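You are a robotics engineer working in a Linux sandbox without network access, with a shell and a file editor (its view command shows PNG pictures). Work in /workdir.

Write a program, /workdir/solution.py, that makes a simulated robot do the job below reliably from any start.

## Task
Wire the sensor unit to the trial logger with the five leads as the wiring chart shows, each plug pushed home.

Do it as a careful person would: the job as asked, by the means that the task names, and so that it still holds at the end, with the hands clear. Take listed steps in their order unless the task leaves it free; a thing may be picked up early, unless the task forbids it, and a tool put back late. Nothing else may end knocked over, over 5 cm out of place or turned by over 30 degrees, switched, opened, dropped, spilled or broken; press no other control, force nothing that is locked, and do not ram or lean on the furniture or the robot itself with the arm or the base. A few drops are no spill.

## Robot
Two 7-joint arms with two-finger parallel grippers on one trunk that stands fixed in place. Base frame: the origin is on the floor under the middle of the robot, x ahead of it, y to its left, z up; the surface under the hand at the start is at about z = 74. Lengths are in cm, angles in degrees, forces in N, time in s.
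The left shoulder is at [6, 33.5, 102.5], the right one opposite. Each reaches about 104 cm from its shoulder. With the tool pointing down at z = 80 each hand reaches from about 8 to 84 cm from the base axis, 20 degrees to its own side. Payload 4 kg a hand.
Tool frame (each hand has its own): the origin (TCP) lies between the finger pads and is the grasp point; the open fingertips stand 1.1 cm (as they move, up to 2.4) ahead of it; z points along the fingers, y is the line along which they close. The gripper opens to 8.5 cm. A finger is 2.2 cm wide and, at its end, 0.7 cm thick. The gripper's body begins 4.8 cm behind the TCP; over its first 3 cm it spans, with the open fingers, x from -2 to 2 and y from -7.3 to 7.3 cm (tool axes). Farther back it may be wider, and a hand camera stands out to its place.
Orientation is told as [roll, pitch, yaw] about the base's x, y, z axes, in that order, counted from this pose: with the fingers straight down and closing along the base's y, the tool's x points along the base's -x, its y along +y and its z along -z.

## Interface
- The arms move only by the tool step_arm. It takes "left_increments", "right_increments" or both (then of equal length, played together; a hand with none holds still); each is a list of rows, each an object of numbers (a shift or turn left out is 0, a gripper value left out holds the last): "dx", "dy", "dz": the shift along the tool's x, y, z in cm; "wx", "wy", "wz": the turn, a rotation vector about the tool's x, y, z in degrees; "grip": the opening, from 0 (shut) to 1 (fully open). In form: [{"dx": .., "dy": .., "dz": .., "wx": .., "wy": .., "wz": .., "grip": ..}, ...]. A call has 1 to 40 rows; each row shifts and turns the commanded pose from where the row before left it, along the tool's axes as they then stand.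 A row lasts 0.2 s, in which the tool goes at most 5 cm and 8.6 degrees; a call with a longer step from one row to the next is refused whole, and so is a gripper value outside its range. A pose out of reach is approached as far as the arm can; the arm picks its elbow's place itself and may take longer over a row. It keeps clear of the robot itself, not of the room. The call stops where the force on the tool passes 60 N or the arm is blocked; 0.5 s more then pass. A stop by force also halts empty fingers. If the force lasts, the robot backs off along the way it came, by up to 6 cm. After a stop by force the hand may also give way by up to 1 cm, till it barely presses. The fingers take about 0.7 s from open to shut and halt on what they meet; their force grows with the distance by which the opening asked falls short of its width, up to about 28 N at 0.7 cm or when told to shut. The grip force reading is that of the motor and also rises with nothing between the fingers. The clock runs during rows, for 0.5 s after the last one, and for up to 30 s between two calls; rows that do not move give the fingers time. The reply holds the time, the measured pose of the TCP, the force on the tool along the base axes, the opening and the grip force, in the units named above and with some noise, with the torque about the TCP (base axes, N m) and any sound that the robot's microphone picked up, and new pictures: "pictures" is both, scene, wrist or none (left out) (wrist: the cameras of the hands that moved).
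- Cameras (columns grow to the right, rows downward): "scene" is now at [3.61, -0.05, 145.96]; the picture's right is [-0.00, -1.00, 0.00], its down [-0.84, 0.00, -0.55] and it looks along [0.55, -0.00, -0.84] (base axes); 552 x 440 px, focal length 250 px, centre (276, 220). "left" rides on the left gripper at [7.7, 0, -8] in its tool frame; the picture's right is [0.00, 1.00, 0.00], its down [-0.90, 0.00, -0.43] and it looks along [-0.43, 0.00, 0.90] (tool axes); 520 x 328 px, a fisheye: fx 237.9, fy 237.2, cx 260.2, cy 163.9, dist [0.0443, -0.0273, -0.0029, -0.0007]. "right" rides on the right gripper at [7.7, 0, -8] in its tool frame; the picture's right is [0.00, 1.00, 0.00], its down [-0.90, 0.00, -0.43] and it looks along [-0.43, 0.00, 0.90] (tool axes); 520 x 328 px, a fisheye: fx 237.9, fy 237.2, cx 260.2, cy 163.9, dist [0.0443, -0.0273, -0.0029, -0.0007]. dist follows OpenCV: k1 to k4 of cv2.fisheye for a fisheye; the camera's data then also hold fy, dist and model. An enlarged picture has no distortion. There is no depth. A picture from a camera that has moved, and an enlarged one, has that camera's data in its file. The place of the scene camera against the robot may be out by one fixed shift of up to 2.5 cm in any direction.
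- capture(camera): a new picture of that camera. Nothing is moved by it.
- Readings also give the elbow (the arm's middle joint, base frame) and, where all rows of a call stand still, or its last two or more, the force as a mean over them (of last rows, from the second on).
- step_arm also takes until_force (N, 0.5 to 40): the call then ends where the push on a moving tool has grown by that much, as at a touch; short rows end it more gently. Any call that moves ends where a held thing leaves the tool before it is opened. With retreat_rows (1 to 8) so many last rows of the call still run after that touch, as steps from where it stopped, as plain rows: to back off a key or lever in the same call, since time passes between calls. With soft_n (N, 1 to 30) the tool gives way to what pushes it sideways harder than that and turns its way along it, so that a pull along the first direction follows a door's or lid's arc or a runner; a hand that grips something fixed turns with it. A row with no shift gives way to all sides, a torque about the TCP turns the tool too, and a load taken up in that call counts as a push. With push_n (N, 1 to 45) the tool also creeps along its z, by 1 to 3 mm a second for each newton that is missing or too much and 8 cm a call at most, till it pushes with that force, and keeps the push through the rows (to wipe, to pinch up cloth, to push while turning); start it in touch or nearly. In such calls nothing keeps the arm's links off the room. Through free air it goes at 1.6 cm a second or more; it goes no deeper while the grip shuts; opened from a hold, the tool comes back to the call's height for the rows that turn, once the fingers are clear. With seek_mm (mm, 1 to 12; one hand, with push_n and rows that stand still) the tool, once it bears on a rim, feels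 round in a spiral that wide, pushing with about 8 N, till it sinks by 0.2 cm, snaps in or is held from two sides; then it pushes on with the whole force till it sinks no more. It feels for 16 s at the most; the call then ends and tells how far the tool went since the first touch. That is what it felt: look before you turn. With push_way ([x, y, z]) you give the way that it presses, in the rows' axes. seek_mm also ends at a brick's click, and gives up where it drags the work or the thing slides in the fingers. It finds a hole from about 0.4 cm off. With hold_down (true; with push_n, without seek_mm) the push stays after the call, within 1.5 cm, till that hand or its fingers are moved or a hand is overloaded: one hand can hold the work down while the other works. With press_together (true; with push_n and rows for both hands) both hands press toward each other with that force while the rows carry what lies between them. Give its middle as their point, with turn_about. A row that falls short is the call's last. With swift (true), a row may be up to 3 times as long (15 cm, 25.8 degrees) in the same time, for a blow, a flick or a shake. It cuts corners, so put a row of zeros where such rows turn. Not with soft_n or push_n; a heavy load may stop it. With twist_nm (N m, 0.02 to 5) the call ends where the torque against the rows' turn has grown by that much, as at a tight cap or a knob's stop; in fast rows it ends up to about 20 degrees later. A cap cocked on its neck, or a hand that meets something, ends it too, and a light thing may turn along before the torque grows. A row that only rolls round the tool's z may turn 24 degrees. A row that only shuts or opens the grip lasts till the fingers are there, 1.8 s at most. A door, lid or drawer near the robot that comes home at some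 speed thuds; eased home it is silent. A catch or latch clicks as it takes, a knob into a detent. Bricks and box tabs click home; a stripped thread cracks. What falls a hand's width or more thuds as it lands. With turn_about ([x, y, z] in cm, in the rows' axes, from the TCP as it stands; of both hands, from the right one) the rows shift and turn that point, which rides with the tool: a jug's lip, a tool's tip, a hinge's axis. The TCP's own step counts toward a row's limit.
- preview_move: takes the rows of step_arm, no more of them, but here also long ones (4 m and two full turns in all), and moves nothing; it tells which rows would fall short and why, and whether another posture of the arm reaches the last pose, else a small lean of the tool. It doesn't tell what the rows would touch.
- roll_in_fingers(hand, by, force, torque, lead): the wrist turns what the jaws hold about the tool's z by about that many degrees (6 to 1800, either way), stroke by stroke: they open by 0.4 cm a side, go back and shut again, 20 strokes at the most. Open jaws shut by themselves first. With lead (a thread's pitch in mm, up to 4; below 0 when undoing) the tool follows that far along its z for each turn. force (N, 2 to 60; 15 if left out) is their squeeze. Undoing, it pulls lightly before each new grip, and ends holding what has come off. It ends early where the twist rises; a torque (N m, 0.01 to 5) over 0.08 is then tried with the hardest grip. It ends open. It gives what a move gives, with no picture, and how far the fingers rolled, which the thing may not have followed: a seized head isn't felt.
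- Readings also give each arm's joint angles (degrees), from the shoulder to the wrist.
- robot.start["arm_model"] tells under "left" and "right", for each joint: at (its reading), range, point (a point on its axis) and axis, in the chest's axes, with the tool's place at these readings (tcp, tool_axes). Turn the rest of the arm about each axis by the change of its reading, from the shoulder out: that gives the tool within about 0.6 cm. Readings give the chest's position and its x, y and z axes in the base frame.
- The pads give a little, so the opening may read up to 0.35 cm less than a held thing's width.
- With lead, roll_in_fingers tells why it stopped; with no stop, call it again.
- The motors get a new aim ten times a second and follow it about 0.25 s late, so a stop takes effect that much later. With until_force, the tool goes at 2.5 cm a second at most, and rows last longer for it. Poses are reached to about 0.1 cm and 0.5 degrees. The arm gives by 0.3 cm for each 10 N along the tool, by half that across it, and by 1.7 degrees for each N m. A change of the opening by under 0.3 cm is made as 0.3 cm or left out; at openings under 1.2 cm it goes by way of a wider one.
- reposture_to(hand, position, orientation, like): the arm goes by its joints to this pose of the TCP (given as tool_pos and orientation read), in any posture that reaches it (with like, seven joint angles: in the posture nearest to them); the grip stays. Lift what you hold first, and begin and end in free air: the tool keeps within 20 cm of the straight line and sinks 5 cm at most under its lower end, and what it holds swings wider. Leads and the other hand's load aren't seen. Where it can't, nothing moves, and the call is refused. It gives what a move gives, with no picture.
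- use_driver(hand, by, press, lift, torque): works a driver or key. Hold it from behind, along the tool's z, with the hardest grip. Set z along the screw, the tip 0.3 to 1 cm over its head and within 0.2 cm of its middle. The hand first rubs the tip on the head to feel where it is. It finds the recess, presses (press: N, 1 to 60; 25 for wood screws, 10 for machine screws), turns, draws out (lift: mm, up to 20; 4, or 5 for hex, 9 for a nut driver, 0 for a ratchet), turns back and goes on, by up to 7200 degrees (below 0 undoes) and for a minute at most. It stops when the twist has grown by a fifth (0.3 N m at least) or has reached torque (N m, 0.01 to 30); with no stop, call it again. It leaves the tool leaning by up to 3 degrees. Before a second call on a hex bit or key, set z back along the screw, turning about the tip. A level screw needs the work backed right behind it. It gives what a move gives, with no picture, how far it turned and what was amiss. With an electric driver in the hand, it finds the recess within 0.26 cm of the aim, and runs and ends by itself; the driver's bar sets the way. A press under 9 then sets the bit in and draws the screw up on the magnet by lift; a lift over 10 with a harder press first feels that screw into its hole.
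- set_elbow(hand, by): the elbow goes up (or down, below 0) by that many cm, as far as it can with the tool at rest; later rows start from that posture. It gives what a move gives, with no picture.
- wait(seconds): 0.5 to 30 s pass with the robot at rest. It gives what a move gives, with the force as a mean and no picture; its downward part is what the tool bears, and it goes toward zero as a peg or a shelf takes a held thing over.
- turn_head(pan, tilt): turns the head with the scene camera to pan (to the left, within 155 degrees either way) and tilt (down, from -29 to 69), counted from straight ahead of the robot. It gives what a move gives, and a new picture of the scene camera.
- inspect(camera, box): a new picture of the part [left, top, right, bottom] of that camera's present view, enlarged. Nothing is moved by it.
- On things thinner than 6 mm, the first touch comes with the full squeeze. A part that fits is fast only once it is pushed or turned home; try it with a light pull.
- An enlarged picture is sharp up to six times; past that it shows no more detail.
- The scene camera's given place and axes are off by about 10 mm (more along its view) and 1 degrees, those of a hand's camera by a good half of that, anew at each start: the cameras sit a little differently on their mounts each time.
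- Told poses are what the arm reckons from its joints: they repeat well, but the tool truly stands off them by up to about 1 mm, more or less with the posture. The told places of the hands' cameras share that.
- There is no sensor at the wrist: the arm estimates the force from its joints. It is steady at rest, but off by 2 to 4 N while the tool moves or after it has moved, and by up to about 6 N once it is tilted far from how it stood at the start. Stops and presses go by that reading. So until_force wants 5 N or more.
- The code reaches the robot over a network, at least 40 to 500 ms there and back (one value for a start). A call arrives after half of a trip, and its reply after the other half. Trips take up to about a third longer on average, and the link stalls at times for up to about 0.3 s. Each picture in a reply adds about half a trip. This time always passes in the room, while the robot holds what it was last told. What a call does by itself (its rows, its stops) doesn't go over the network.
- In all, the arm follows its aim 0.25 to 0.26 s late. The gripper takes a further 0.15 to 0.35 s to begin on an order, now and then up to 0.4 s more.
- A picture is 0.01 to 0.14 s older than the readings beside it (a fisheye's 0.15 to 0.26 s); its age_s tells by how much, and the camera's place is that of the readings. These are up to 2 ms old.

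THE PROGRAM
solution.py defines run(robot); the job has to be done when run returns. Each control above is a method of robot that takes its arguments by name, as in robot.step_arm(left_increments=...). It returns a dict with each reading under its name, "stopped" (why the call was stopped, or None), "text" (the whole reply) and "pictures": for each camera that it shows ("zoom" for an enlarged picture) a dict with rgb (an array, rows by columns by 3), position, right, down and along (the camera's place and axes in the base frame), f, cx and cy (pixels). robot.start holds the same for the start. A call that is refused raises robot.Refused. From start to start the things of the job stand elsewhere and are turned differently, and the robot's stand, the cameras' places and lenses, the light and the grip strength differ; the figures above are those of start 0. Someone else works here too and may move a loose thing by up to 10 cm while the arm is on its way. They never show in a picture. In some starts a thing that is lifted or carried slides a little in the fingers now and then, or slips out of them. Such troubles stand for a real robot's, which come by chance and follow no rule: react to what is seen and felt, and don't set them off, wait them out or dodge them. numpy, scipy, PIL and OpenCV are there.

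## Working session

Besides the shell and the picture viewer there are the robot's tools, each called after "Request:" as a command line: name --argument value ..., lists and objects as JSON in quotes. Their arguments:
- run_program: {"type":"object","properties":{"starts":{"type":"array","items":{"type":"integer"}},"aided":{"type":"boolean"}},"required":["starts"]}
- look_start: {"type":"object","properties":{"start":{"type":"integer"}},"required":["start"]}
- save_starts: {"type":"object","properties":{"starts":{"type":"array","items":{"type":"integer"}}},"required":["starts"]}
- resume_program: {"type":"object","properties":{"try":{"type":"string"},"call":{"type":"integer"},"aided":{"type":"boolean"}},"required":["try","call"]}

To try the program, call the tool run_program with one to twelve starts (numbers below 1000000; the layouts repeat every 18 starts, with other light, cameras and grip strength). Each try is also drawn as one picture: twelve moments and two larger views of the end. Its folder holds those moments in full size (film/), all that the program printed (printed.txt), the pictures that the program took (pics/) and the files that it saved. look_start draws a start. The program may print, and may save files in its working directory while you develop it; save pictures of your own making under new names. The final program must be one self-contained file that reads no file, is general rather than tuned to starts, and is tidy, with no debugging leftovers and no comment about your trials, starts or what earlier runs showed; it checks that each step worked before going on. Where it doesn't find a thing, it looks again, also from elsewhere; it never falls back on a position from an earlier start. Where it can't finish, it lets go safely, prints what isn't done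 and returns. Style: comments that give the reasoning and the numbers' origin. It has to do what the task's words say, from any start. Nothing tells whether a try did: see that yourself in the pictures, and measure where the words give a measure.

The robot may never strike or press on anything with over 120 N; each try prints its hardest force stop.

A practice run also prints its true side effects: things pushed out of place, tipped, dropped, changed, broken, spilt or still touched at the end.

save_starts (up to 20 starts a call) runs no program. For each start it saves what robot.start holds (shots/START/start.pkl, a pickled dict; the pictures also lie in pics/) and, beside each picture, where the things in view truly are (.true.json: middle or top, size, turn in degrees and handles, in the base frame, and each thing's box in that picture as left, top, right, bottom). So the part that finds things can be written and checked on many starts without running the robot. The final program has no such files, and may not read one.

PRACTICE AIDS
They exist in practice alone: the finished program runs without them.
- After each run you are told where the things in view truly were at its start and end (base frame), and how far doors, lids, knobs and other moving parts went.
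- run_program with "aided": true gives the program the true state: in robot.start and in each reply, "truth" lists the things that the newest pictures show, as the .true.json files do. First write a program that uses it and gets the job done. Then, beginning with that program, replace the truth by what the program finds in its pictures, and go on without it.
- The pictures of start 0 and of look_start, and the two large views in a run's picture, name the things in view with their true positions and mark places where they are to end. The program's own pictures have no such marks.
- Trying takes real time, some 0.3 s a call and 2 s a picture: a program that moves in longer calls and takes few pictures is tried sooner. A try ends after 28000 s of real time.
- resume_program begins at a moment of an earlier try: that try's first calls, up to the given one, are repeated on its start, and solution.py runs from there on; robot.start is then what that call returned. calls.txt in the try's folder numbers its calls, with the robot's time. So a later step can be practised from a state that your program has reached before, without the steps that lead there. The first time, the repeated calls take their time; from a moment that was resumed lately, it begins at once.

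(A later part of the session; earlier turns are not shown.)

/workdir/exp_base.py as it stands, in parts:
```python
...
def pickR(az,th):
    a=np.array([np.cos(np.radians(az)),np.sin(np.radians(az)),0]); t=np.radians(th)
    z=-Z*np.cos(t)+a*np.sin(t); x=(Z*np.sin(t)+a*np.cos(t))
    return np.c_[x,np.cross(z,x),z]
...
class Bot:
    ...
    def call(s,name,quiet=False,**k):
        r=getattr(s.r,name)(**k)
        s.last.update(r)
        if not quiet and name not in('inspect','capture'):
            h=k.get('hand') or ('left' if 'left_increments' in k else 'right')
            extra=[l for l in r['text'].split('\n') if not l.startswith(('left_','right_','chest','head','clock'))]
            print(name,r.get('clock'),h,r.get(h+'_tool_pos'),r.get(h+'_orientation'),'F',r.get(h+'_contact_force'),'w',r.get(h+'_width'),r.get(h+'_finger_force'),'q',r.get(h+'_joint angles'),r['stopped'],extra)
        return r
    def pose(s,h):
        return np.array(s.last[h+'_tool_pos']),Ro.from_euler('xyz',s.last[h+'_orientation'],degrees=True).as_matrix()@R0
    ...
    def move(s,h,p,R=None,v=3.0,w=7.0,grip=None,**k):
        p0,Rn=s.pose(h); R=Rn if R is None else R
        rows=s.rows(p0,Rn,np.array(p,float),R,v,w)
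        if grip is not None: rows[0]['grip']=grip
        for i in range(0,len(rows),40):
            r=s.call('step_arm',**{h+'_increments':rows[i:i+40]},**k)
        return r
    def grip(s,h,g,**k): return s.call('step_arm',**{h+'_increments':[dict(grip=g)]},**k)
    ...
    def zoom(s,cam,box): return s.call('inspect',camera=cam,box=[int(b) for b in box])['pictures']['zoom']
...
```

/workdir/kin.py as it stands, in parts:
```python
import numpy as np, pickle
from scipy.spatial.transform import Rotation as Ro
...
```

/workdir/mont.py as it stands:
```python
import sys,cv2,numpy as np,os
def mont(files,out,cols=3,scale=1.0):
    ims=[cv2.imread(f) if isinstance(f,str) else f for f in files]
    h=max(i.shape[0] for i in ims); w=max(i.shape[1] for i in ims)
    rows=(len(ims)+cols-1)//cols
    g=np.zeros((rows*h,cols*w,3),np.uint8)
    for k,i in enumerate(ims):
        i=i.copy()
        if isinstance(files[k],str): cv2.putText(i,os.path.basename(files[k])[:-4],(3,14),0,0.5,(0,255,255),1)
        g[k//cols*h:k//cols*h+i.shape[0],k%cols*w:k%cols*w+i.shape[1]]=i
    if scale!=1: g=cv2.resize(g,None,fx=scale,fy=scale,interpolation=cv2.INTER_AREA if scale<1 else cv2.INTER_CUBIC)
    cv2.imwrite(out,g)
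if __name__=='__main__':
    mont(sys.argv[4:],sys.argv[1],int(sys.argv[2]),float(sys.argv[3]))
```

View /workdir/v/m.png

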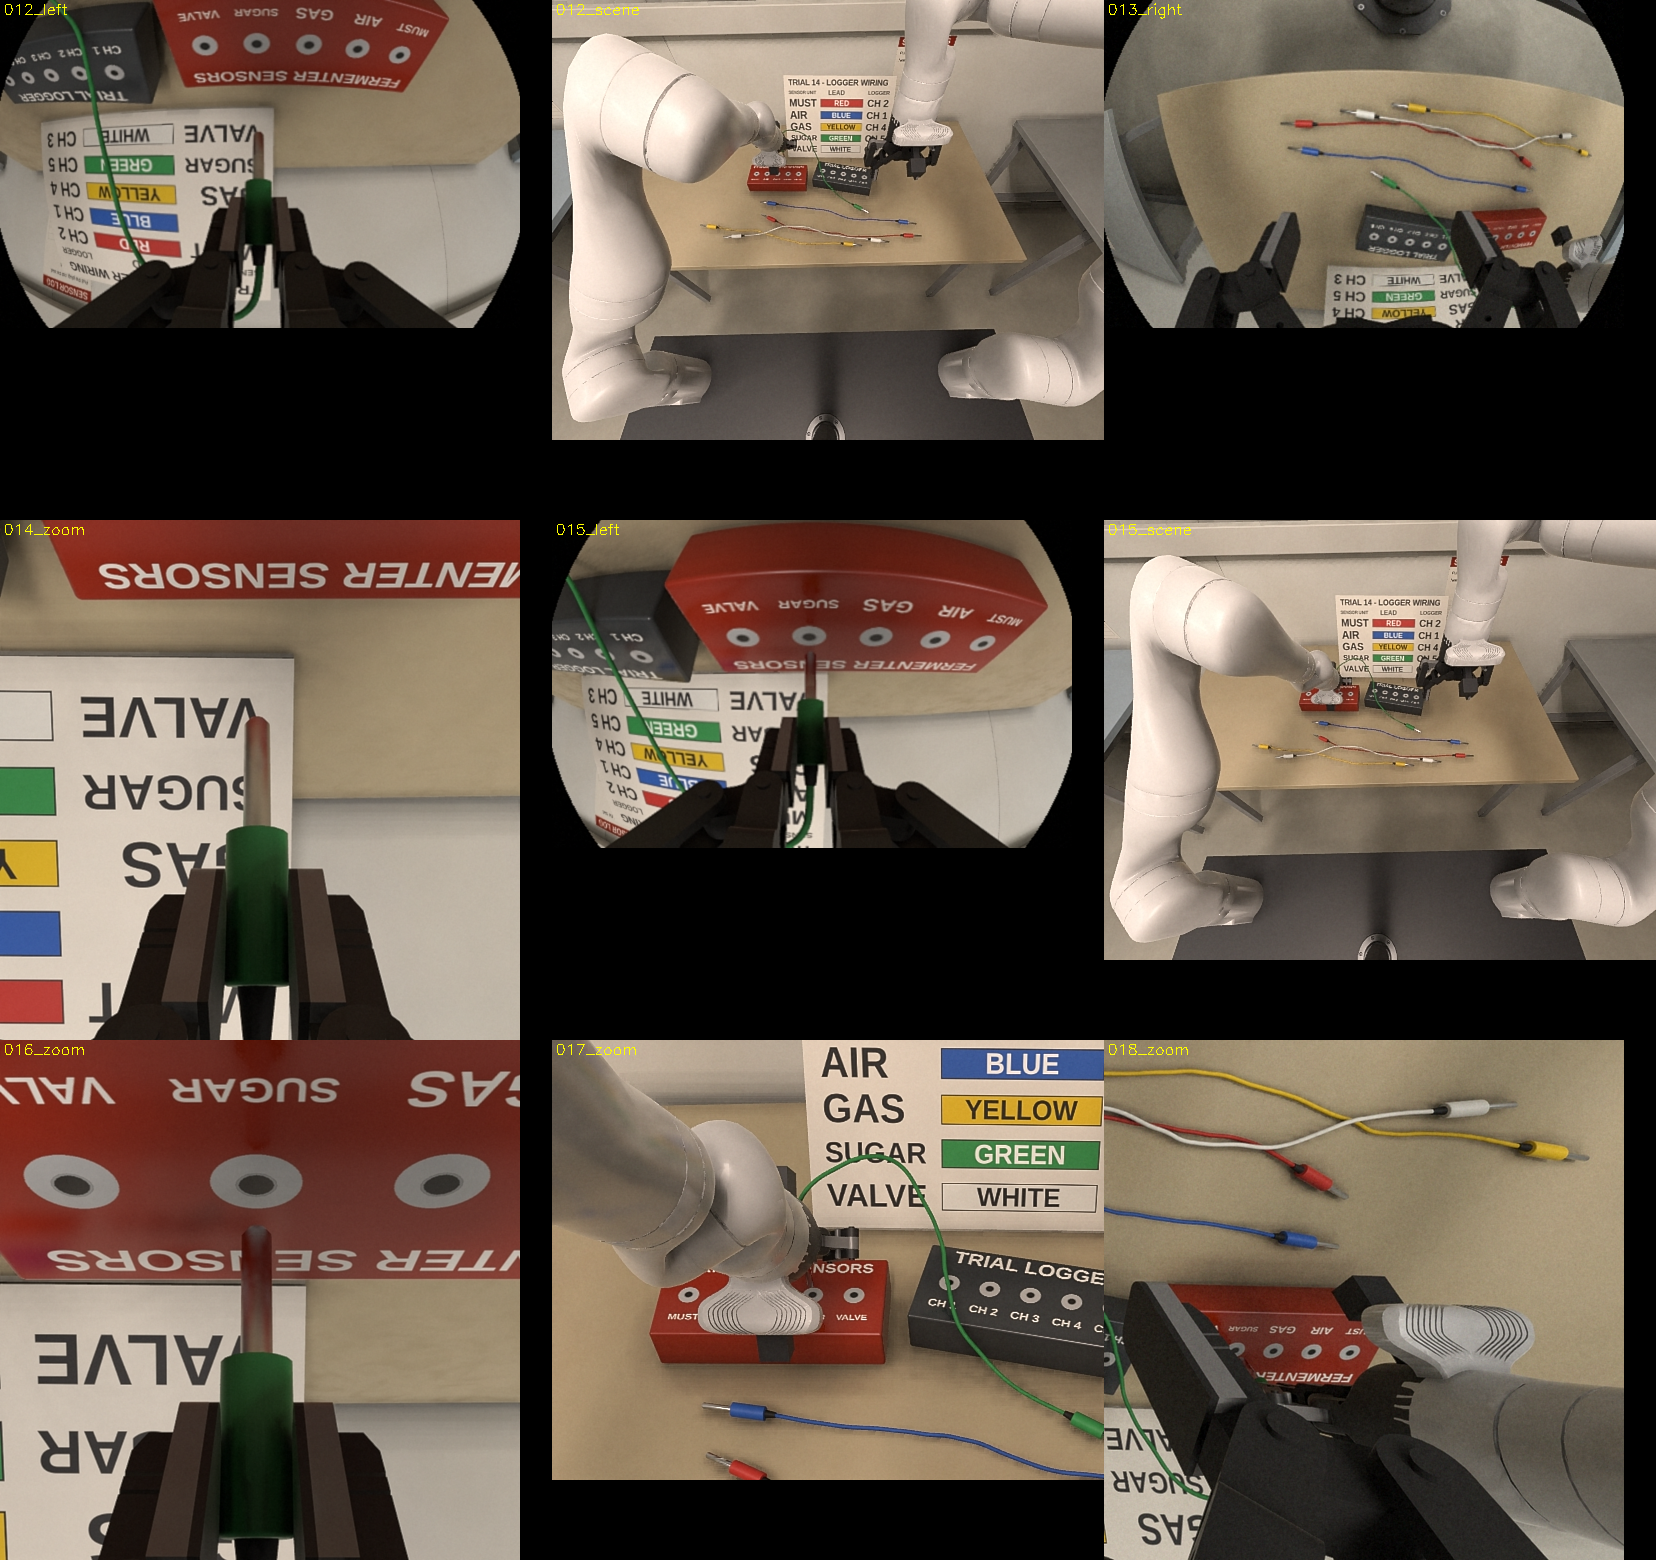

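```bash
cd /workdir; cat > e1.py <<'E'
def run(robot):
    b=Bot(robot); th=48; h='left'
    t=time.time()
    p,R=b.pose(h)
    def pl(r): print('   ',[(x['centre'],x['tilt'],x['foot_top_z']) for x in r['truth'] if x['name'] in('green plug','sensor unit')])
    for k in range(16):
        d=R.T@(-Z*(0.7 if k==0 else 0.25))
        r=b.call('step_arm',left_increments=[dict(dx=d[0],dy=d[1],dz=d[2]),{},{}],pictures='wrist' if k in(2,8,15) else 'none')
        pl(r)
        if r['left_contact_force'][2]>35: break
    b.zoom(h,[190,70,330,250])
    r=b.grip(h,0.3,pictures='wrist'); pl(r)
    p,R=b.pose(h)
    r=b.move(h,p-R[:,2]*8,R,pictures='both'); pl(r)
    b.zoom('scene',[170,110,310,220])
    print(time.time()-t)
E
cat kin.py exp_base.py e1.py | sed 's/^import numpy as np, pickle/import numpy as np, time/' > solution.py; cat runs/004_start0/calls.txt | tail -5
```

```text
11 33.4 s inspect
12 35.1 s step_arm
13 35.7 s inspect
14 36.3 s inspect
15 36.8 s inspect
```

Request:
resume_program --try "004_start0" --call 12 --aided true

```text
start 0: the program ran to its end; ended at 65 s after 20 calls; force stops 0; side effects: none; picture: runs/005_start0/film.png
truly, at the start (base frame, cm): red lead middle [47.8, -4.7, 74.3]; red plug middle [54.2, 19.1, 74.7], turned 151.0 degrees; red plug middle [45.8, -29.5, 74.7], turned -3.0 degrees; blue lead middle [55.8, -4.4, 74.3]; blue plug middle [60.9, 19.9, 74.7], turned 169.0 degrees; blue plug middle [51.1, -28.8, 74.7], turned -11.0 degrees; yellow lead middle [46.7, 15.3, 74.3]; yellow plug middle [51.2, 39.6, 74.7], turned 169.0 degrees; yellow plug middle [42.9, -9.2, 74.7], turned -8.0 degrees; green lead middle [56.7, 8.0, 74.4]; green plug middle [55.6, 32.9, 74.7], turned -177.0 degrees; green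 plug middle [59.3, -16.7, 74.7], turned 8.0 degrees; white lead middle [48.0, 6.0, 74.5]; white plug middle [46.9, 30.4, 74.7], turned -175.0 degrees; white plug middle [44.1, -18.3, 74.7], turned -10.0 degrees; sensor unit middle [71.6, 17.1, 76.4], turned -92.0 degrees
truly, at the end (base frame, cm): red lead middle [47.8, -4.7, 74.3]; red plug middle [54.2, 19.1, 74.7], turned 151.0 degrees; red plug middle [45.8, -29.5, 74.7], turned -3.0 degrees; blue lead middle [55.8, -4.4, 74.3]; blue plug middle [60.9, 19.9, 74.7], turned 169.0 degrees; blue plug middle [51.1, -28.8, 74.7], turned -11.0 degrees; yellow lead middle [46.7, 15.3, 74.3]; yellow plug middle [51.2, 39.7, 74.7], turned 169.0 degrees; yellow plug middle [42.9, -9.2, 74.7], turned -8.0 degrees; green lead middle [70.6, 2.0, 82.4]; green plug middle [71.6, 13.2, 81.5], turned -6.0 degrees; green plug middle [57.6, -13.6, 74.7], turned -32.0 degrees; white lead middle [48.0, 6.0, 74.5]; white plug middle [46.9, 30.4, 74.7], turned -175.0 degrees; white plug middle [44.1, -18.3, 74.7], turned -10.0 degrees; sensor unit middle [71.6, 17.1, 76.4], turned -92.0 degrees
, 13.1, 81.3], 4, [77.6, 84.9]), ([57.7, -13.6, 74.7], 90, [73.9, 75.5]), ([71.6, 17.1, 76.4], 0, [74.0, 78.8])]
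step_arm 53.2 left [69.93, 13.16, 84.04] [-0.4, -43.2, -1.8] F [-2.8, -0.1, 19.0] w 1.36 27.7 q [31.2, 44.3, 11.4, 102.4, -51.3, -10.3, -150.2] None ["left joints allow a turn about the tool's z of: [360.0, -60.0]"]
    [([71.7, 13.1, 81.3], 4, [77.6, 84.9]), ([57.7, -13.6, 74.7], 90, [73.9, 75.5]), ([71.6, 17.1, 76.4], 0, [74.0, 78.8])]
step_arm 54.7 left [69.96, 13.13, 83.97] [-0.3, -43.5, -1.8] F [-4.9, 0.5, 21.3] w 1.36 27.8 q [30.9, 44.4, 10.7, 102.5, -51.0, -11.0, -150.3] None ["left joints allow a turn about the tool's z of: [360.0, -60.0]"]
    [([71.7, 13.1, 81.3], 4, [77.6, 84.9]), ([57.7, -13.6, 74.7], 90, [73.9, 75.6]), ([71.6, 17.1, 76.4], 0, [74.0, 78.8])]
step_arm 56.1 left [70.01, 13.12, 83.86] [-0.4, -43.6, -1.8] F [-4.8, 0.8, 23.1] w 1.36 27.9 q [30.5, 44.6, 10.2, 102.5, -50.8, -11.4, -150.4] None ["left joints allow a turn about the tool's z of: [360.0, -150.0]"]
    [([71.7, 13.1, 81.3], 4, [77.6, 84.9]), ([57.7, -13.6, 74.7], 90, [73.9, 75.6]), ([71.6, 17.1, 76.4], 0, [74.0, 78.8])]
step_arm 57.6 left [70.03, 13.11, 83.73] [-0.4, -43.8, -1.7] F [-3.9, 0.7, 23.8] w 1.36 28.2 q [30.1, 44.7, 9.5, 102.6, -50.4, -12.1, -150.6] None ["left joints allow a turn about the tool's z of: [360.0, -140.0]"]
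    [([71.7, 13.1, 81.3], 4, [77.6, 84.9]), ([57.7, -13.6, 74.7], 90, [73.9, 75.6]), ([71.6, 17.1, 76.4], 0, [74.0, 78.8])]
step_arm 59.0 left [70.06, 13.13, 83.65] [-0.4, -43.9, -1.8] F [-6.3, 1.1, 25.7] w 1.36 27.9 q [29.8, 44.9, 9.1, 102.6, -50.2, -12.6, -150.8] None ["left joints allow a turn about the tool's z of: [360.0, -140.0]"]
    [([71.7, 13.1, 81.3], 4, [77.6, 84.9]), ([57.7, -13.6, 74.7], 90, [73.9, 75.6]), ([71.6, 17.1, 76.4], 0, [74.0, 78.8])]
step_arm 62.0 left [70.02, 13.14, 83.65] [-0.3, -44.1, -1.8] F [1.7, 0.2, 2.5] w 2.55 0.1 q [29.6, 44.8, 8.6, 102.9, -50.2, -13.2, -150.7] None ["left joints allow a turn about the tool's z of: [360.0, -60.0]"]
    [([71.6, 13.2, 81.5], 2, [77.8, 85.1]), ([57.6, -13.6, 74.7], 90, [73.9, 75.5]), ([71.6, 17.1, 76.4], 0, [74.0, 78.8])]
step_arm 63.8 left [64.42, 13.41, 87.66] [-0.5, -42.1, -1.7] F [2.2, -0.9, 1.2] w 2.55 0.0 q [37.7, 36.1, 16.4, 110.8, -57.2, -8.4, -146.4] None ["left joints allow a turn about the tool's z of: [360.0, -50.0]"]
    [([71.6, 13.2, 81.5], 2, [77.8, 85.1]), ([57.6, -13.6, 74.7], 90, [73.9, 75.5]), ([71.6, 17.1, 76.4], 0, [74.0, 78.8])]
57.091047525405884
```

```bash
cd /workdir; d=$(ls -d runs/* | tail -1); cat $d/printed.txt | cut -c1-170; python3 mont.py v/m.png 3 0.8 $(ls $d/pics/*.png | tail -6)
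```

```text
step_arm 36.9 left [69.72, 13.22, 85.59] [-0.1, -41.9, -2.1] F [0.7, 0.1, 1.6] w 1.36 27.3 q [36.4, 42.9, 19.6, 101.7, -54.2, -3.4, -149.3] None ["left joints allow a tur
    [([71.4, 13.2, 82.8], 4, [79.1, 86.4]), ([57.7, -13.6, 74.7], 90, [73.8, 75.6]), ([71.6, 17.1, 76.4], 0, [74.0, 78.8])]
step_arm 38.3 left [69.71, 13.2, 85.24] [-0.1, -41.9, -2.1] F [2.2, 1.0, 1.0] w 1.36 27.9 q [35.8, 43.2, 18.7, 101.7, -54.0, -4.1, -149.3] None ["left joints allow a turn
    [([71.4, 13.2, 82.4], 4, [78.8, 86.1]), ([57.7, -13.6, 74.7], 90, [73.8, 75.6]), ([71.6, 17.1, 76.4], 0, [74.0, 78.8])]
step_arm 39.8 left [69.75, 13.18, 85.16] [-0.2, -42.1, -2.0] F [3.1, 0.3, 3.2] w 1.36 27.2 q [35.3, 43.3, 17.8, 101.8, -53.8, -4.8, -149.3] None ["left joints allow a tur
    [([71.5, 13.2, 82.3], 4, [78.7, 86.0]), ([57.7, -13.6, 74.7], 90, [73.8, 75.6]), ([71.6, 17.1, 76.4], 0, [74.0, 78.8])]
step_arm 41.5 left [69.72, 13.2, 84.74] [-0.2, -41.8, -2.1] F [1.3, -1.8, -0.9] w 1.36 27.9 q [34.6, 43.6, 17.0, 101.7, -53.5, -5.0, -149.3] None ["left joints allow a tu
    [([71.6, 13.2, 81.9], 1, [78.3, 85.5]), ([57.7, -13.6, 74.7], 90, [73.9, 75.5]), ([71.6, 17.1, 76.4], 0, [74.0, 78.8])]
step_arm 43.0 left [69.74, 13.2, 84.55] [-0.2, -41.9, -2.0] F [1.3, 0.0, 1.9] w 1.36 28.3 q [34.2, 43.8, 16.3, 101.8, -53.4, -5.7, -149.4] None ["left joints allow a turn
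    [([71.6, 13.2, 81.7], 1, [78.1, 85.3]), ([57.7, -13.6, 74.7], 90, [73.9, 75.5]), ([71.6, 17.1, 76.4], 0, [74.0, 78.8])]
step_arm 44.4 left [69.76, 13.21, 84.32] [-0.2, -42.0, -2.0] F [3.0, 1.0, 2.6] w 1.36 27.6 q [33.8, 44.0, 15.6, 101.8, -53.1, -6.3, -149.5] None ["left joints allow a tur
    [([71.6, 13.2, 81.5], 1, [77.9, 85.1]), ([57.7, -13.6, 74.7], 90, [73.9, 75.5]), ([71.6, 17.1, 76.4], 0, [74.0, 78.8])]
step_arm 45.9 left [69.79, 13.2, 84.2] [-0.1, -42.1, -2.0] F [1.6, 0.7, 6.1] w 1.36 27.4 q [33.4, 44.1, 14.9, 101.9, -52.9, -7.0, -149.5] None ["left joints allow a turn 
    [([71.6, 13.1, 81.4], 2, [77.7, 85.0]), ([57.6, -13.6, 74.7], 90, [73.9, 75.5]), ([71.6, 17.1, 76.4], 0, [74.0, 78.8])]
step_arm 47.3 left [69.81, 13.18, 84.15] [-0.1, -42.3, -2.0] F [0.7, 0.1, 8.0] w 1.36 27.4 q [33.2, 44.2, 14.5, 101.9, -52.7, -7.4, -149.6] None ["left joints allow a tur
    [([71.6, 13.1, 81.3], 2, [77.7, 85.0]), ([57.7, -13.6, 74.7], 90, [73.9, 75.5]), ([71.6, 17.1, 76.4], 0, [74.0, 78.8])]
step_arm 48.7 left [69.87, 13.16, 84.12] [-0.3, -42.6, -1.9] F [0.3, -0.5, 10.6] w 1.36 27.2 q [32.4, 44.2, 13.3, 102.1, -52.2, -8.3, -149.8] None ["left joints allow a t
    [([71.6, 13.1, 81.3], 3, [77.7, 84.9]), ([57.7, -13.6, 74.7], 90, [73.9, 75.5]), ([71.6, 17.1, 76.4], 0, [74.0, 78.8])]
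step_arm 50.3 left [69.91, 13.16, 84.08] [-0.4, -42.8, -1.8] F [-1.3, -1.0, 13.8] w 1.36 27.3 q [31.9, 44.2, 12.5, 102.2, -51.9, -9.0, -149.9] None ["left joints allow a 
    [([71.7, 13.1, 81.3], 3, [77.6, 84.9]), ([57.7, -13.6, 74.7], 90, [73.9, 75.5]), ([71.6, 17.1, 76.4], 0, [74.0, 78.8])]
step_arm 51.8 left [69.93, 13.17, 84.06] [-0.4, -43.0, -1.8] F [-3.0, -0.6, 16.8] w 1.36 27.8 q [31.6, 44.3, 12.0, 102.2, -51.6, -9.6, -150.0] None ["left joints allow a 
    [([71.7, 13.1, 81.3], 4, [77.6, 84.9]), ([57.7, -13.6, 74.7], 90, [73.9, 75.5]), ([71.6, 17.1, 76.4], 0, [74.0, 78.8])]
step_arm 53.2 left [69.93, 13.16, 84.04] [-0.4, -43.2, -1.8] F [-2.8, -0.1, 19.0] w 1.36 27.7 q [31.2, 44.3, 11.4, 102.4, -51.3, -10.3, -150.2] None ["left joints allow a
    [([71.7, 13.1, 81.3], 4, [77.6, 84.9]), ([57.7, -13.6, 74.7], 90, [73.9, 75.5]), ([71.6, 17.1, 76.4], 0, [74.0, 78.8])]
step_arm 54.7 left [69.96, 13.13, 83.97] [-0.3, -43.5, -1.8] F [-4.9, 0.5, 21.3] w 1.36 27.8 q [30.9, 44.4, 10.7, 102.5, -51.0, -11.0, -150.3] None ["left joints allow a 
    [([71.7, 13.1, 81.3], 4, [77.6, 84.9]), ([57.7, -13.6, 74.7], 90, [73.9, 75.6]), ([71.6, 17.1, 76.4], 0, [74.0, 78.8])]
step_arm 56.1 left [70.01, 13.12, 83.86] [-0.4, -43.6, -1.8] F [-4.8, 0.8, 23.1] w 1.36 27.9 q [30.5, 44.6, 10.2, 102.5, -50.8, -11.4, -150.4] None ["left joints allow a 
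    [([71.7, 13.1, 81.3], 4, [77.6, 84.9]), ([57.7, -13.6, 74.7], 90, [73.9, 75.6]), ([71.6, 17.1, 76.4], 0, [74.0, 78.8])]
step_arm 57.6 left [70.03, 13.11, 83.73] [-0.4, -43.8, -1.7] F [-3.9, 0.7, 23.8] w 1.36 28.2 q [30.1, 44.7, 9.5, 102.6, -50.4, -12.1, -150.6] None ["left joints allow a t
    [([71.7, 13.1, 81.3], 4, [77.6, 84.9]), ([57.7, -13.6, 74.7], 90, [73.9, 75.6]), ([71.6, 17.1, 76.4], 0, [74.0, 78.8])]
step_arm 59.0 left [70.06, 13.13, 83.65] [-0.4, -43.9, -1.8] F [-6.3, 1.1, 25.7] w 1.36 27.9 q [29.8, 44.9, 9.1, 102.6, -50.2, -12.6, -150.8] None ["left joints allow a t
    [([71.7, 13.1, 81.3], 4, [77.6, 84.9]), ([57.7, -13.6, 74.7], 90, [73.9, 75.6]), ([71.6, 17.1, 76.4], 0, [74.0, 78.8])]
step_arm 62.0 left [70.02, 13.14, 83.65] [-0.3, -44.1, -1.8] F [1.7, 0.2, 2.5] w 2.55 0.1 q [29.6, 44.8, 8.6, 102.9, -50.2, -13.2, -150.7] None ["left joints allow a turn
    [([71.6, 13.2, 81.5], 2, [77.8, 85.1]), ([57.6, -13.6, 74.7], 90, [73.9, 75.5]), ([71.6, 17.1, 76.4], 0, [74.0, 78.8])]
step_arm 63.8 left [64.42, 13.41, 87.66] [-0.5, -42.1, -1.7] F [2.2, -0.9, 1.2] w 2.55 0.0 q [37.7, 36.1, 16.4, 110.8, -57.2, -8.4, -146.4] None ["left joints allow a tur
    [([71.6, 13.2, 81.5], 2, [77.8, 85.1]), ([57.6, -13.6, 74.7], 90, [73.9, 75.5]), ([71.6, 17.1, 76.4], 0, [74.0, 78.8])]
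57.091047525405884
```

View /workdir/v/m.png

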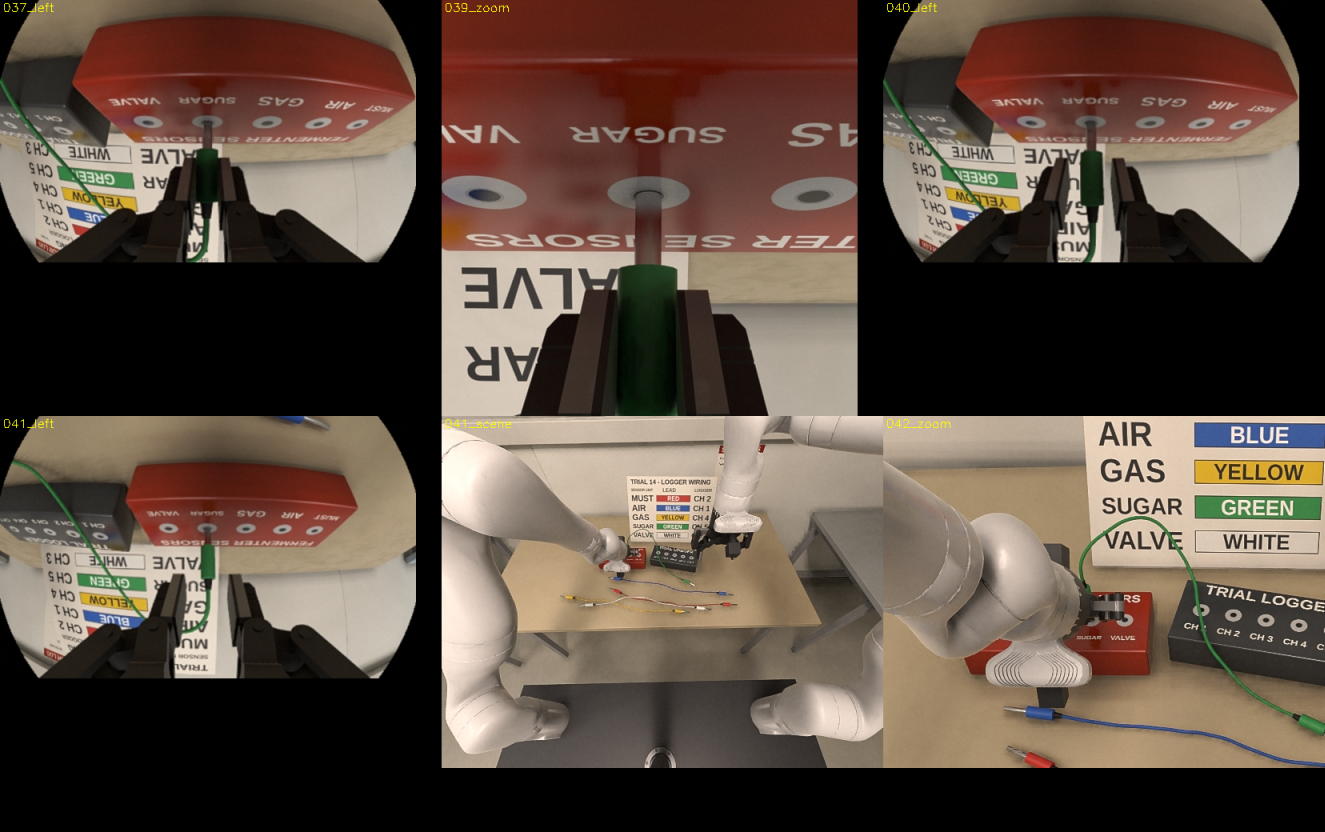

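```bash
cd /workdir; d=$(ls -d runs/* | tail -1); grep -o "None \[.*" $d/printed.txt | sort | uniq -c | cut -c1-200; cat $d/calls.txt | tail -22 | head -22 | tr '\n' ';'
```

```text
      2 None ["left joints allow a turn about the tool's z of: [360.0, -140.0]"]
      1 None ["left joints allow a turn about the tool's z of: [360.0, -150.0]"]
      1 None ["left joints allow a turn about the tool's z of: [360.0, -50.0]"]
     14 None ["left joints allow a turn about the tool's z of: [360.0, -60.0]"]
11 33.4 s inspect;12 35.1 s step_arm;13 36.9 s step_arm;14 38.3 s step_arm;15 39.8 s step_arm;16 41.5 s step_arm;17 43.0 s step_arm;18 44.4 s step_arm;19 45.9 s step_arm;20 47.3 s step_arm;21 48.7 s step_arm;22 50.3 s step_arm;23 51.8 s step_arm;24 53.2 s step_arm;25 54.7 s step_arm;26 56.1 s step_arm;27 57.6 s step_arm;28 59.0 s step_arm;29 59.5 s inspect;30 62.0 s step_arm;31 63.8 s step_arm;32 64.5 s inspect;
```

```bash
cd /workdir; python3 - <<'E'
s=open('exp_base.py').read()
s=s.replace("('left_','right_','chest','head','clock')","('left_','right_','chest','head','clock','left j','right j')").replace(",'q',r.get(h+'_joint angles')",",'T',r.get(h+'_torque'),*(('q',r.get(h+'_joint angles')) if SHOWQ else ())")
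open('exp_base.py','w').write('SHOWQ=False\n'+s)
E
cat > e1.py <<'E'
def run(robot):
    b=Bot(robot); th=48; h='left'
    t=time.time()
    p,R=b.pose(h)
    def pl(r): print('   ',[(x['centre'],x['tilt'],x['foot_top_z']) for x in r['truth'] if x['name'] in('green plug',)][0])
    way=[float(v) for v in R.T@-Z]
    for n in (15,25,35):
        r=b.call('step_arm',left_increments=[{}]*10,push_n=n,push_way=way,pictures='wrist'); pl(r)
    b.zoom(h,[190,70,330,250])
    for k in range(6):
        d=R.T@(Z*0.3)
        r=b.call('step_arm',left_increments=[dict(dx=d[0],dy=d[1],dz=d[2]),{},{}]); pl(r)
    r=b.call('step_arm',left_increments=[{}]*5,push_n=30,push_way=way,seek_mm=3,pictures='wrist'); pl(r)
    b.zoom(h,[190,70,330,250])
    print(time.time()-t)
E
cat kin.py exp_base.py e1.py | sed 's/^import numpy as np, pickle/import numpy as np, time/' > solution.py
```

```text
(no output)
```

Request:
resume_program --try "005_start0" --call 18 --aided true

```text
start 0: the program ran to its end; ended at 72 s after 12 calls; force stops 0; side effects: lg sensor is still touched; lg green lead a is still touched; picture: runs/006_start0/film.png
truly, at the start (base frame, cm): red lead middle [47.8, -4.7, 74.3]; red plug middle [54.2, 19.1, 74.7], turned 151.0 degrees; red plug middle [45.8, -29.5, 74.7], turned -3.0 degrees; blue lead middle [55.8, -4.4, 74.3]; blue plug middle [60.9, 19.9, 74.7], turned 169.0 degrees; blue plug middle [51.1, -28.8, 74.7], turned -11.0 degrees; yellow lead middle [46.7, 15.3, 74.3]; yellow plug middle [51.2, 39.6, 74.7], turned 169.0 degrees; yellow plug middle [42.9, -9.2, 74.7], turned -8.0 degrees; green lead middle [56.7, 8.0, 74.4]; green plug middle [55.6, 32.9, 74.7], turned -177.0 degrees; green plug middle [59.3, -16.7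, 74.7], turned 8.0 degrees; white lead middle [48.0, 6.0, 74.5]; white plug middle [46.9, 30.4, 74.7], turned -175.0 degrees; white plug middle [44.1, -18.3, 74.7], turned -10.0 degrees; sensor unit middle [71.6, 17.1, 76.4], turned -92.0 degrees
truly, at the end (base frame, cm): red lead middle [47.8, -4.7, 74.3]; red plug middle [54.2, 19.1, 74.7], turned 151.0 degrees; red plug middle [45.8, -29.5, 74.7], turned -3.0 degrees; blue lead middle [55.8, -4.4, 74.3]; blue plug middle [60.9, 19.9, 74.7], turned 169.0 degrees; blue plug middle [51.1, -28.8, 74.7], turned -11.0 degrees; yellow lead middle [46.7, 15.3, 74.3]; yellow plug middle [51.2, 39.7, 74.7], turned 169.0 degrees; yellow plug middle [42.9, -9.2, 74.7], turned -8.0 degrees; green lead middle [70.6, 1.9, 81.8]; green plug middle [71.4, 13.1, 79.4], turned -10.0 degrees; green plug middle [57.6, -13.6, 74.7], turned -32.0 degrees; white lead middle [48.0, 6.0, 74.5]; white plug middle [46.9, 30.4, 74.7], turned -175.0 degrees; white plug middle [44.1, -18.3, 74.7], turned -10.0 degrees; sensor unit middle [71.6, 17.1, 76.4], turned -92.0 degrees
step_arm 47.3 left [69.88, 13.16, 84.0] [-0.4, -42.9, -1.9] F [-1.3, 0.7, 15.0] w 1.36 27.3 T [-0.18, 0.4, -0.1] None []
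    ([71.7, 13.1, 81.2], 3, [77.6, 84.9])
step_arm 50.3 left [69.99, 13.14, 83.74] [-0.4, -43.8, -1.8] F [-4.2, 1.1, 24.5] w 1.36 28.1 T [-0.09, 0.18, -0.01] None []
    ([71.7, 13.1, 81.2], 4, [77.6, 84.9])
step_arm 53.3 left [70.01, 13.1, 81.33] [-0.3, -44.1, -1.8] F [-10.9, 2.5, 35.5] w 1.36 27.7 T [0.15, 0.23, 0.14] None ['heard: snap']
    ([71.5, 13.1, 79.4], 1, [75.8, 83.0])
step_arm 55.4 left [70.01, 13.1, 81.33] [-0.3, -44.0, -1.8] F [-8.9, 2.1, 31.6] w 1.36 28.5 T [0.11, 0.2, 0.14] None []
    ([71.6, 13.1, 79.4], 1, [75.8, 83.0])
step_arm 56.9 left [70.02, 13.1, 81.33] [-0.3, -43.8, -1.8] F [-7.0, 1.4, 27.5] w 1.36 28.1 T [0.1, 0.18, 0.14] None []
    ([71.6, 13.1, 79.4], 1, [75.8, 83.0])
step_arm 58.3 left [70.03, 13.1, 81.34] [-0.3, -43.7, -1.8] F [-5.0, 0.8, 23.4] w 1.36 27.2 T [0.06, 0.15, 0.13] None []
    ([71.6, 13.1, 79.4], 1, [75.8, 83.0])
step_arm 59.8 left [70.04, 13.1, 81.34] [-0.3, -43.5, -1.8] F [-2.8, 0.3, 19.5] w 1.36 27.5 T [0.06, 0.15, 0.09] None []
    ([71.6, 13.1, 79.4], 1, [75.8, 83.0])
step_arm 61.2 left [70.04, 13.1, 81.35] [-0.3, -43.3, -1.9] F [-0.7, -0.1, 15.5] w 1.36 27.7 T [0.02, 0.16, 0.08] None []
    ([71.6, 13.1, 79.4], 1, [75.8, 83.0])
step_arm 62.7 left [70.04, 13.1, 81.35] [-0.3, -43.1, -1.9] F [1.3, -0.5, 11.5] w 1.36 27.6 T [-0.02, 0.17, 0.06] None []
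    ([71.6, 13.1, 79.4], 1, [75.8, 83.0])
step_arm 70.8 left [69.85, 13.14, 81.31] [-0.1, -43.7, -1.4] F [1.4, 0.0, 2.2] w 1.36 27.3 T [0.06, 0.29, -0.02] stopped in row 5 (left hand): it sank and bears again, or is held from two sides; the commanded pose is now the measured one ['the left tool went since the first touch: [-0.18, -0.01, -0.01]', 'stopped in row 5 (left hand): it sank and bears again, or is held from two sides; the commanded pose is now the measured one']
    ([71.4, 13.1, 79.4], 1, [75.8, 83.0])
65.98697423934937
```

```bash
cd /workdir; cat > e1.py <<'E'
def run(robot):
    b=Bot(robot)
    t=time.time()
    for h,s in (('left',1),('right',-1)):
        pass
    rows={h+'_increments':b.rows(*b.pose(h),np.array([48,s*22.,92]),pickR(180,0)) for h,s in (('left',1),('right',-1))}
    n=max(len(v) for v in rows.values())
    for v in rows.values(): v+= [{}]*(n-len(v))
    r=b.call('step_arm',pictures='wrist',**rows)
    b.zoom('scene',[170,110,290,210])
    b.zoom('scene',[270,110,400,210])
    print(time.time()-t)
E
cat kin.py exp_base.py e1.py | sed 's/^import numpy as np, pickle/import numpy as np, time/' > solution.py
```

```text
(no output)
```

Request:
run_program --starts '[6,8,15]'

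```text
start 6: the program ran to its end; ended at 3 s after 3 calls; force stops 0; side effects: none; picture: runs/007_start6/film.png
truly, at the start (base frame, cm): red lead middle [44.9, -5.0, 74.3]; red plug middle [45.5, 19.7, 74.7], turned 0.0 degrees; red plug middle [43.1, -29.7, 74.7], turned 178.0 degrees; blue lead middle [56.0, -2.2, 74.3]; blue plug middle [55.2, 22.7, 74.7], turned -179.0 degrees; blue plug middle [56.9, -27.0, 74.7], turned 2.0 degrees; yellow lead middle [36.8, 6.1, 74.3]; yellow plug middle [37.2, 30.9, 74.7], turned 179.0 degrees; yellow plug middle [36.5, -18.8, 74.7], turned 0.0 degrees; green lead middle [61.6, 15.5, 74.3]; green plug middle [65.0, 40.2, 74.7], turned 169.0 degrees; green plug middle [58.1, -9.1, 74.7], turned -6.0 degrees; white lead middle [45.3, 6.3, 74.3]; white plug middle [41.3, 30.8, 74.7], turned -173.0 degrees; white plug middle [48.3, -18.4, 74.7], turned 1.0 degrees; trial logger middle [67.2, -6.8, 76.4], turned -89.0 degrees
truly, at the end (base frame, cm): red lead middle [44.9, -5.0, 74.3]; red plug middle [45.5, 19.7, 74.7], turned 0.0 degrees; red plug middle [43.1, -29.7, 74.7], turned 178.0 degrees; blue lead middle [56.0, -2.2, 74.3]; blue plug middle [55.2, 22.7, 74.7], turned -179.0 degrees; blue plug middle [56.9, -27.0, 74.7], turned 2.0 degrees; yellow lead middle [36.8, 6.1, 74.3]; yellow plug middle [37.2, 30.9, 74.7], turned 179.0 degrees; yellow plug middle [36.5, -18.8, 74.7], turned 0.0 degrees; green lead middle [61.6, 15.5, 74.3]; green plug middle [65.0, 40.2, 74.7], turned 169.0 degrees; green plug middle [58.1, -9.1, 74.7], turned -6.0 degrees; white lead middle [45.3, 6.3, 74.3]; white plug middle [41.3, 30.8, 74.7], turned -173.0 degrees; white plug middle [48.3,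 -18.4, 74.7], turned 1.0 degrees; sensor unit middle [65.1, 18.2, 76.5], turned -90.0 degrees
step_arm 1.9 left [47.98, 21.94, 91.97] [0.0, 0.1, 0.0] F [-0.7, 0.8, -0.2] w 8.53 0.0 T [-0.07, -0.06, 0.12] None []
4.664620876312256

start 8: the program ran to its end; ended at 3 s after 3 calls; force stops 0; side effects: none; picture: runs/007_start8/film.png
truly, at the start (base frame, cm): red lead middle [46.1, -6.6, 74.3]; red plug middle [42.3, 18.0, 74.7], turned 1.0 degrees; red plug middle [49.2, -31.4, 74.7], turned -173.0 degrees; blue lead middle [58.1, -1.5, 74.2]; blue plug middle [54.6, 23.2, 74.7], turned -172.0 degrees; blue plug middle [61.8, -26.1, 75.0], turned 53.0 degrees; yellow lead middle [31.9, 2.7, 74.3]; yellow plug middle [31.2, 27.6, 74.7], turned -179.0 degrees; yellow plug middle [32.7, -22.2, 74.7], turned 2.0 degrees; green lead middle [50.3, 14.2, 74.3]; green plug middle [48.3, 39.0, 74.7], turned -176.0 degrees; green plug middle [52.4, -10.6, 74.7], turned 5.0 degrees; white lead middle [43.5, 13.9, 74.3]; white plug middle [43.5, 38.8, 74.7], turned 180.0 degrees; white plug middle [43.5, -10.9, 74.7], turned 0.0 degrees; trial logger middle [62.7, -9.5, 76.5], turned -92.0 degrees
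truly, at the end (base frame, cm): red lead middle [46.1, -6.6, 74.3]; red plug middle [42.3, 18.0, 74.7], turned 1.0 degrees; red plug middle [49.2, -31.4, 74.7], turned -173.0 degrees; blue lead middle [58.1, -1.5, 74.2]; blue plug middle [54.6, 23.2, 74.7], turned -172.0 degrees; blue plug middle [61.8, -26.1, 75.0], turned 53.0 degrees; yellow lead middle [31.9, 2.7, 74.3]; yellow plug middle [31.2, 27.6, 74.7], turned -179.0 degrees; yellow plug middle [32.7, -22.2, 74.7], turned 2.0 degrees; green lead middle [50.3, 14.2, 74.3]; green plug middle [48.3, 39.0, 74.7], turned -176.0 degrees; green plug middle [52.4, -10.6, 74.7], turned 5.0 degrees; white lead middle [43.5, 13.9, 74.3]; white plug middle [43.5, 38.8, 74.7], turned 180.0 degrees; white plug middle [43.5, -10.9, 74.7], turned 0.0 degrees; sensor unit middle [62.7, 16.4, 76.4], turned -89.0 degrees
step_arm 2.1 left [47.99, 21.95, 92.0] [0.0, 0.1, -0.1] F [-1.5, 0.4, 0.9] w 8.51 0.1 T [0.03, -0.25, 0.08] None []
6.000972270965576

start 15: the program ran to its end; ended at 3 s after 3 calls; force stops 0; side effects: none; picture: runs/007_start15/film.png
truly, at the start (base frame, cm): red lead middle [43.4, -16.3, 74.3]; red plug middle [42.8, 8.5, 74.7], turned -179.0 degrees; red plug middle [44.0, -41.2, 74.7], turned 2.0 degrees; blue lead middle [59.0, -14.7, 74.3]; blue plug middle [53.8, 9.7, 74.7], turned 13.0 degrees; blue plug middle [63.9, -39.1, 74.7], turned -170.0 degrees; yellow lead middle [29.9, -5.7, 74.3]; yellow plug middle [30.3, 19.2, 74.7], turned 179.0 degrees; yellow plug middle [29.5, -30.6, 74.7], turned 1.0 degrees; green lead middle [39.5, -14.8, 74.3]; green plug middle [40.7, 10.1, 74.7], turned 174.0 degrees; green plug middle [39.4, -39.7, 74.7], turned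 0.0 degrees; white lead middle [37.0, 0.4, 74.3]; white plug middle [37.3, 25.2, 74.7], turned 177.0 degrees; white plug middle [30.3, -23.1, 74.8], turned 20.0 degrees; sensor unit middle [62.8, 6.9, 76.4], turned -89.0 degrees
truly, at the end (base frame, cm): red lead middle [43.4, -16.3, 74.3]; red plug middle [42.8, 8.5, 74.7], turned -179.0 degrees; red plug middle [44.0, -41.2, 74.7], turned 2.0 degrees; blue lead middle [59.0, -14.7, 74.3]; blue plug middle [53.8, 9.7, 74.7], turned 13.0 degrees; blue plug middle [63.9, -39.1, 74.7], turned -170.0 degrees; yellow lead middle [29.9, -5.7, 74.3]; yellow plug middle [30.3, 19.2, 74.7], turned 179.0 degrees; yellow plug middle [29.5, -30.6, 74.7], turned 1.0 degrees; green lead middle [39.5, -14.8, 74.3]; green plug middle [40.7, 10.1, 74.7], turned 174.0 degrees; green plug middle [39.4, -39.7, 74.7], turned 0.0 degrees; white lead middle [37.0, 0.4, 74.3]; white plug middle [37.3, 25.2, 74.7], turned 177.0 degrees; white plug middle [30.3, -23.1, 74.8], turned 20.0 degrees; trial logger middle [59.3, -18.4, 76.5], turned -87.0 degrees
step_arm 2.0 left [47.97, 21.96, 92.05] [0.0, 0.1, 0.0] F [0.0, -0.1, -1.1] w 8.51 0.0 T [-0.02, 0.1, 0.05] None []
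6.421144723892212
```

```bash
cd /workdir; ls runs; ls -l --time-style=full-iso runs/*/calls.txt | tail -3; python3 mont.py v/m.png 3 1 runs/*_start6/pics/001_left.png runs/*_start8/pics/001_right.png runs/*_start15/pics/001_right.png runs/*_start6/pics/002_zoom.png runs/*_start8/pics/003_zoom.png runs/*_start15/pics/003_zoom.png
```

```text
002_start0
003_start0
004_start0
005_start0
006_start0
007_start15
007_start6
007_start8
-rw-r--r-- 1 agent agent  49 1970-01-01 00:00:00.000000000 +0000 runs/007_start15/calls.txt
-rw-r--r-- 1 agent agent  49 1970-01-01 00:00:00.000000000 +0000 runs/007_start6/calls.txt
-rw-r--r-- 1 agent agent  49 1970-01-01 00:00:00.000000000 +0000 runs/007_start8/calls.txt
```

View /workdir/v/m.png

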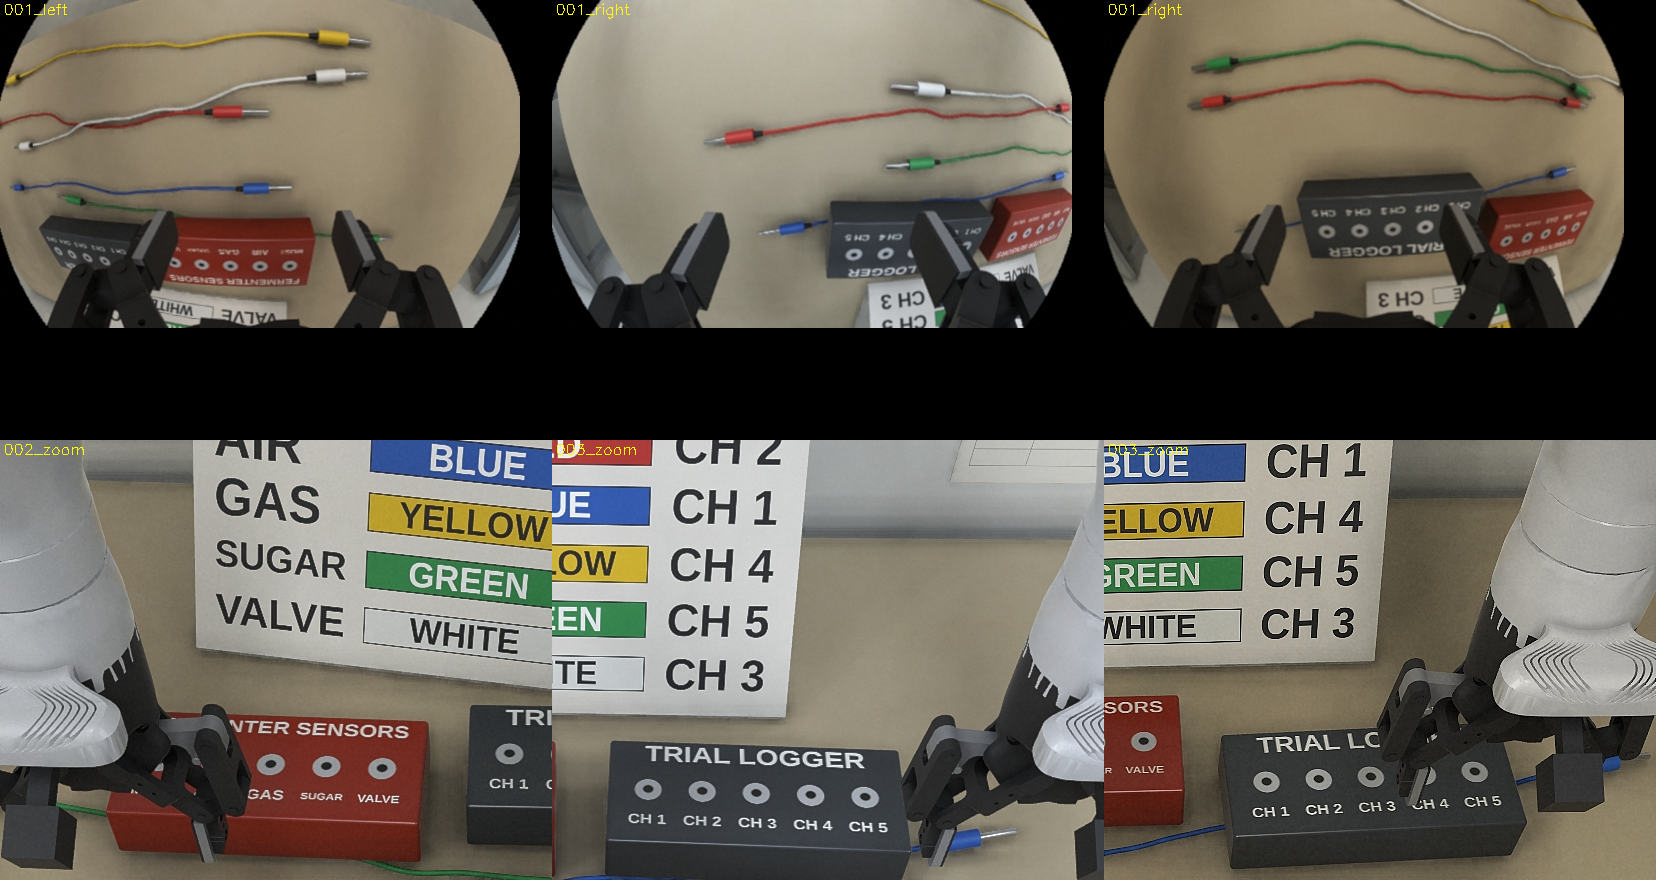

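```bash
cd /workdir; cat > e1.py <<'E'
def run(robot):
    b=Bot(robot); h='right'
    t=time.time()
    def pl(r): print('   ',[(x['name'][:6],x['centre'],x['yaw']) for x in r['truth'] if x['name'] in('blue plug','trial logger','sensor unit')])
    c=np.array([63.9,-39.1,74.7]); az=-80; a=np.array([np.cos(np.radians(az)),np.sin(np.radians(az)),0])
    R=pickR(az+180,0)
    p=c-a*1.0+Z*1.85
    b.move(h,p+Z*6,R,grip=0.4)
    b.move(h,p,R)
    b.grip(h,0)
    for k,w in enumerate([(58,-38,78),(53,-38,78),(48,-38,78),(43,-38,78),(38,-36,78),(33,-33,78)]):
        r=b.move(h,w,R,v=1.5,pictures='scene'); pl(r)
    print(time.time()-t)
E
cat kin.py exp_base.py e1.py | sed 's/^import numpy as np, pickle/import numpy as np, time/' > solution.py
```

```text
(no output)
```

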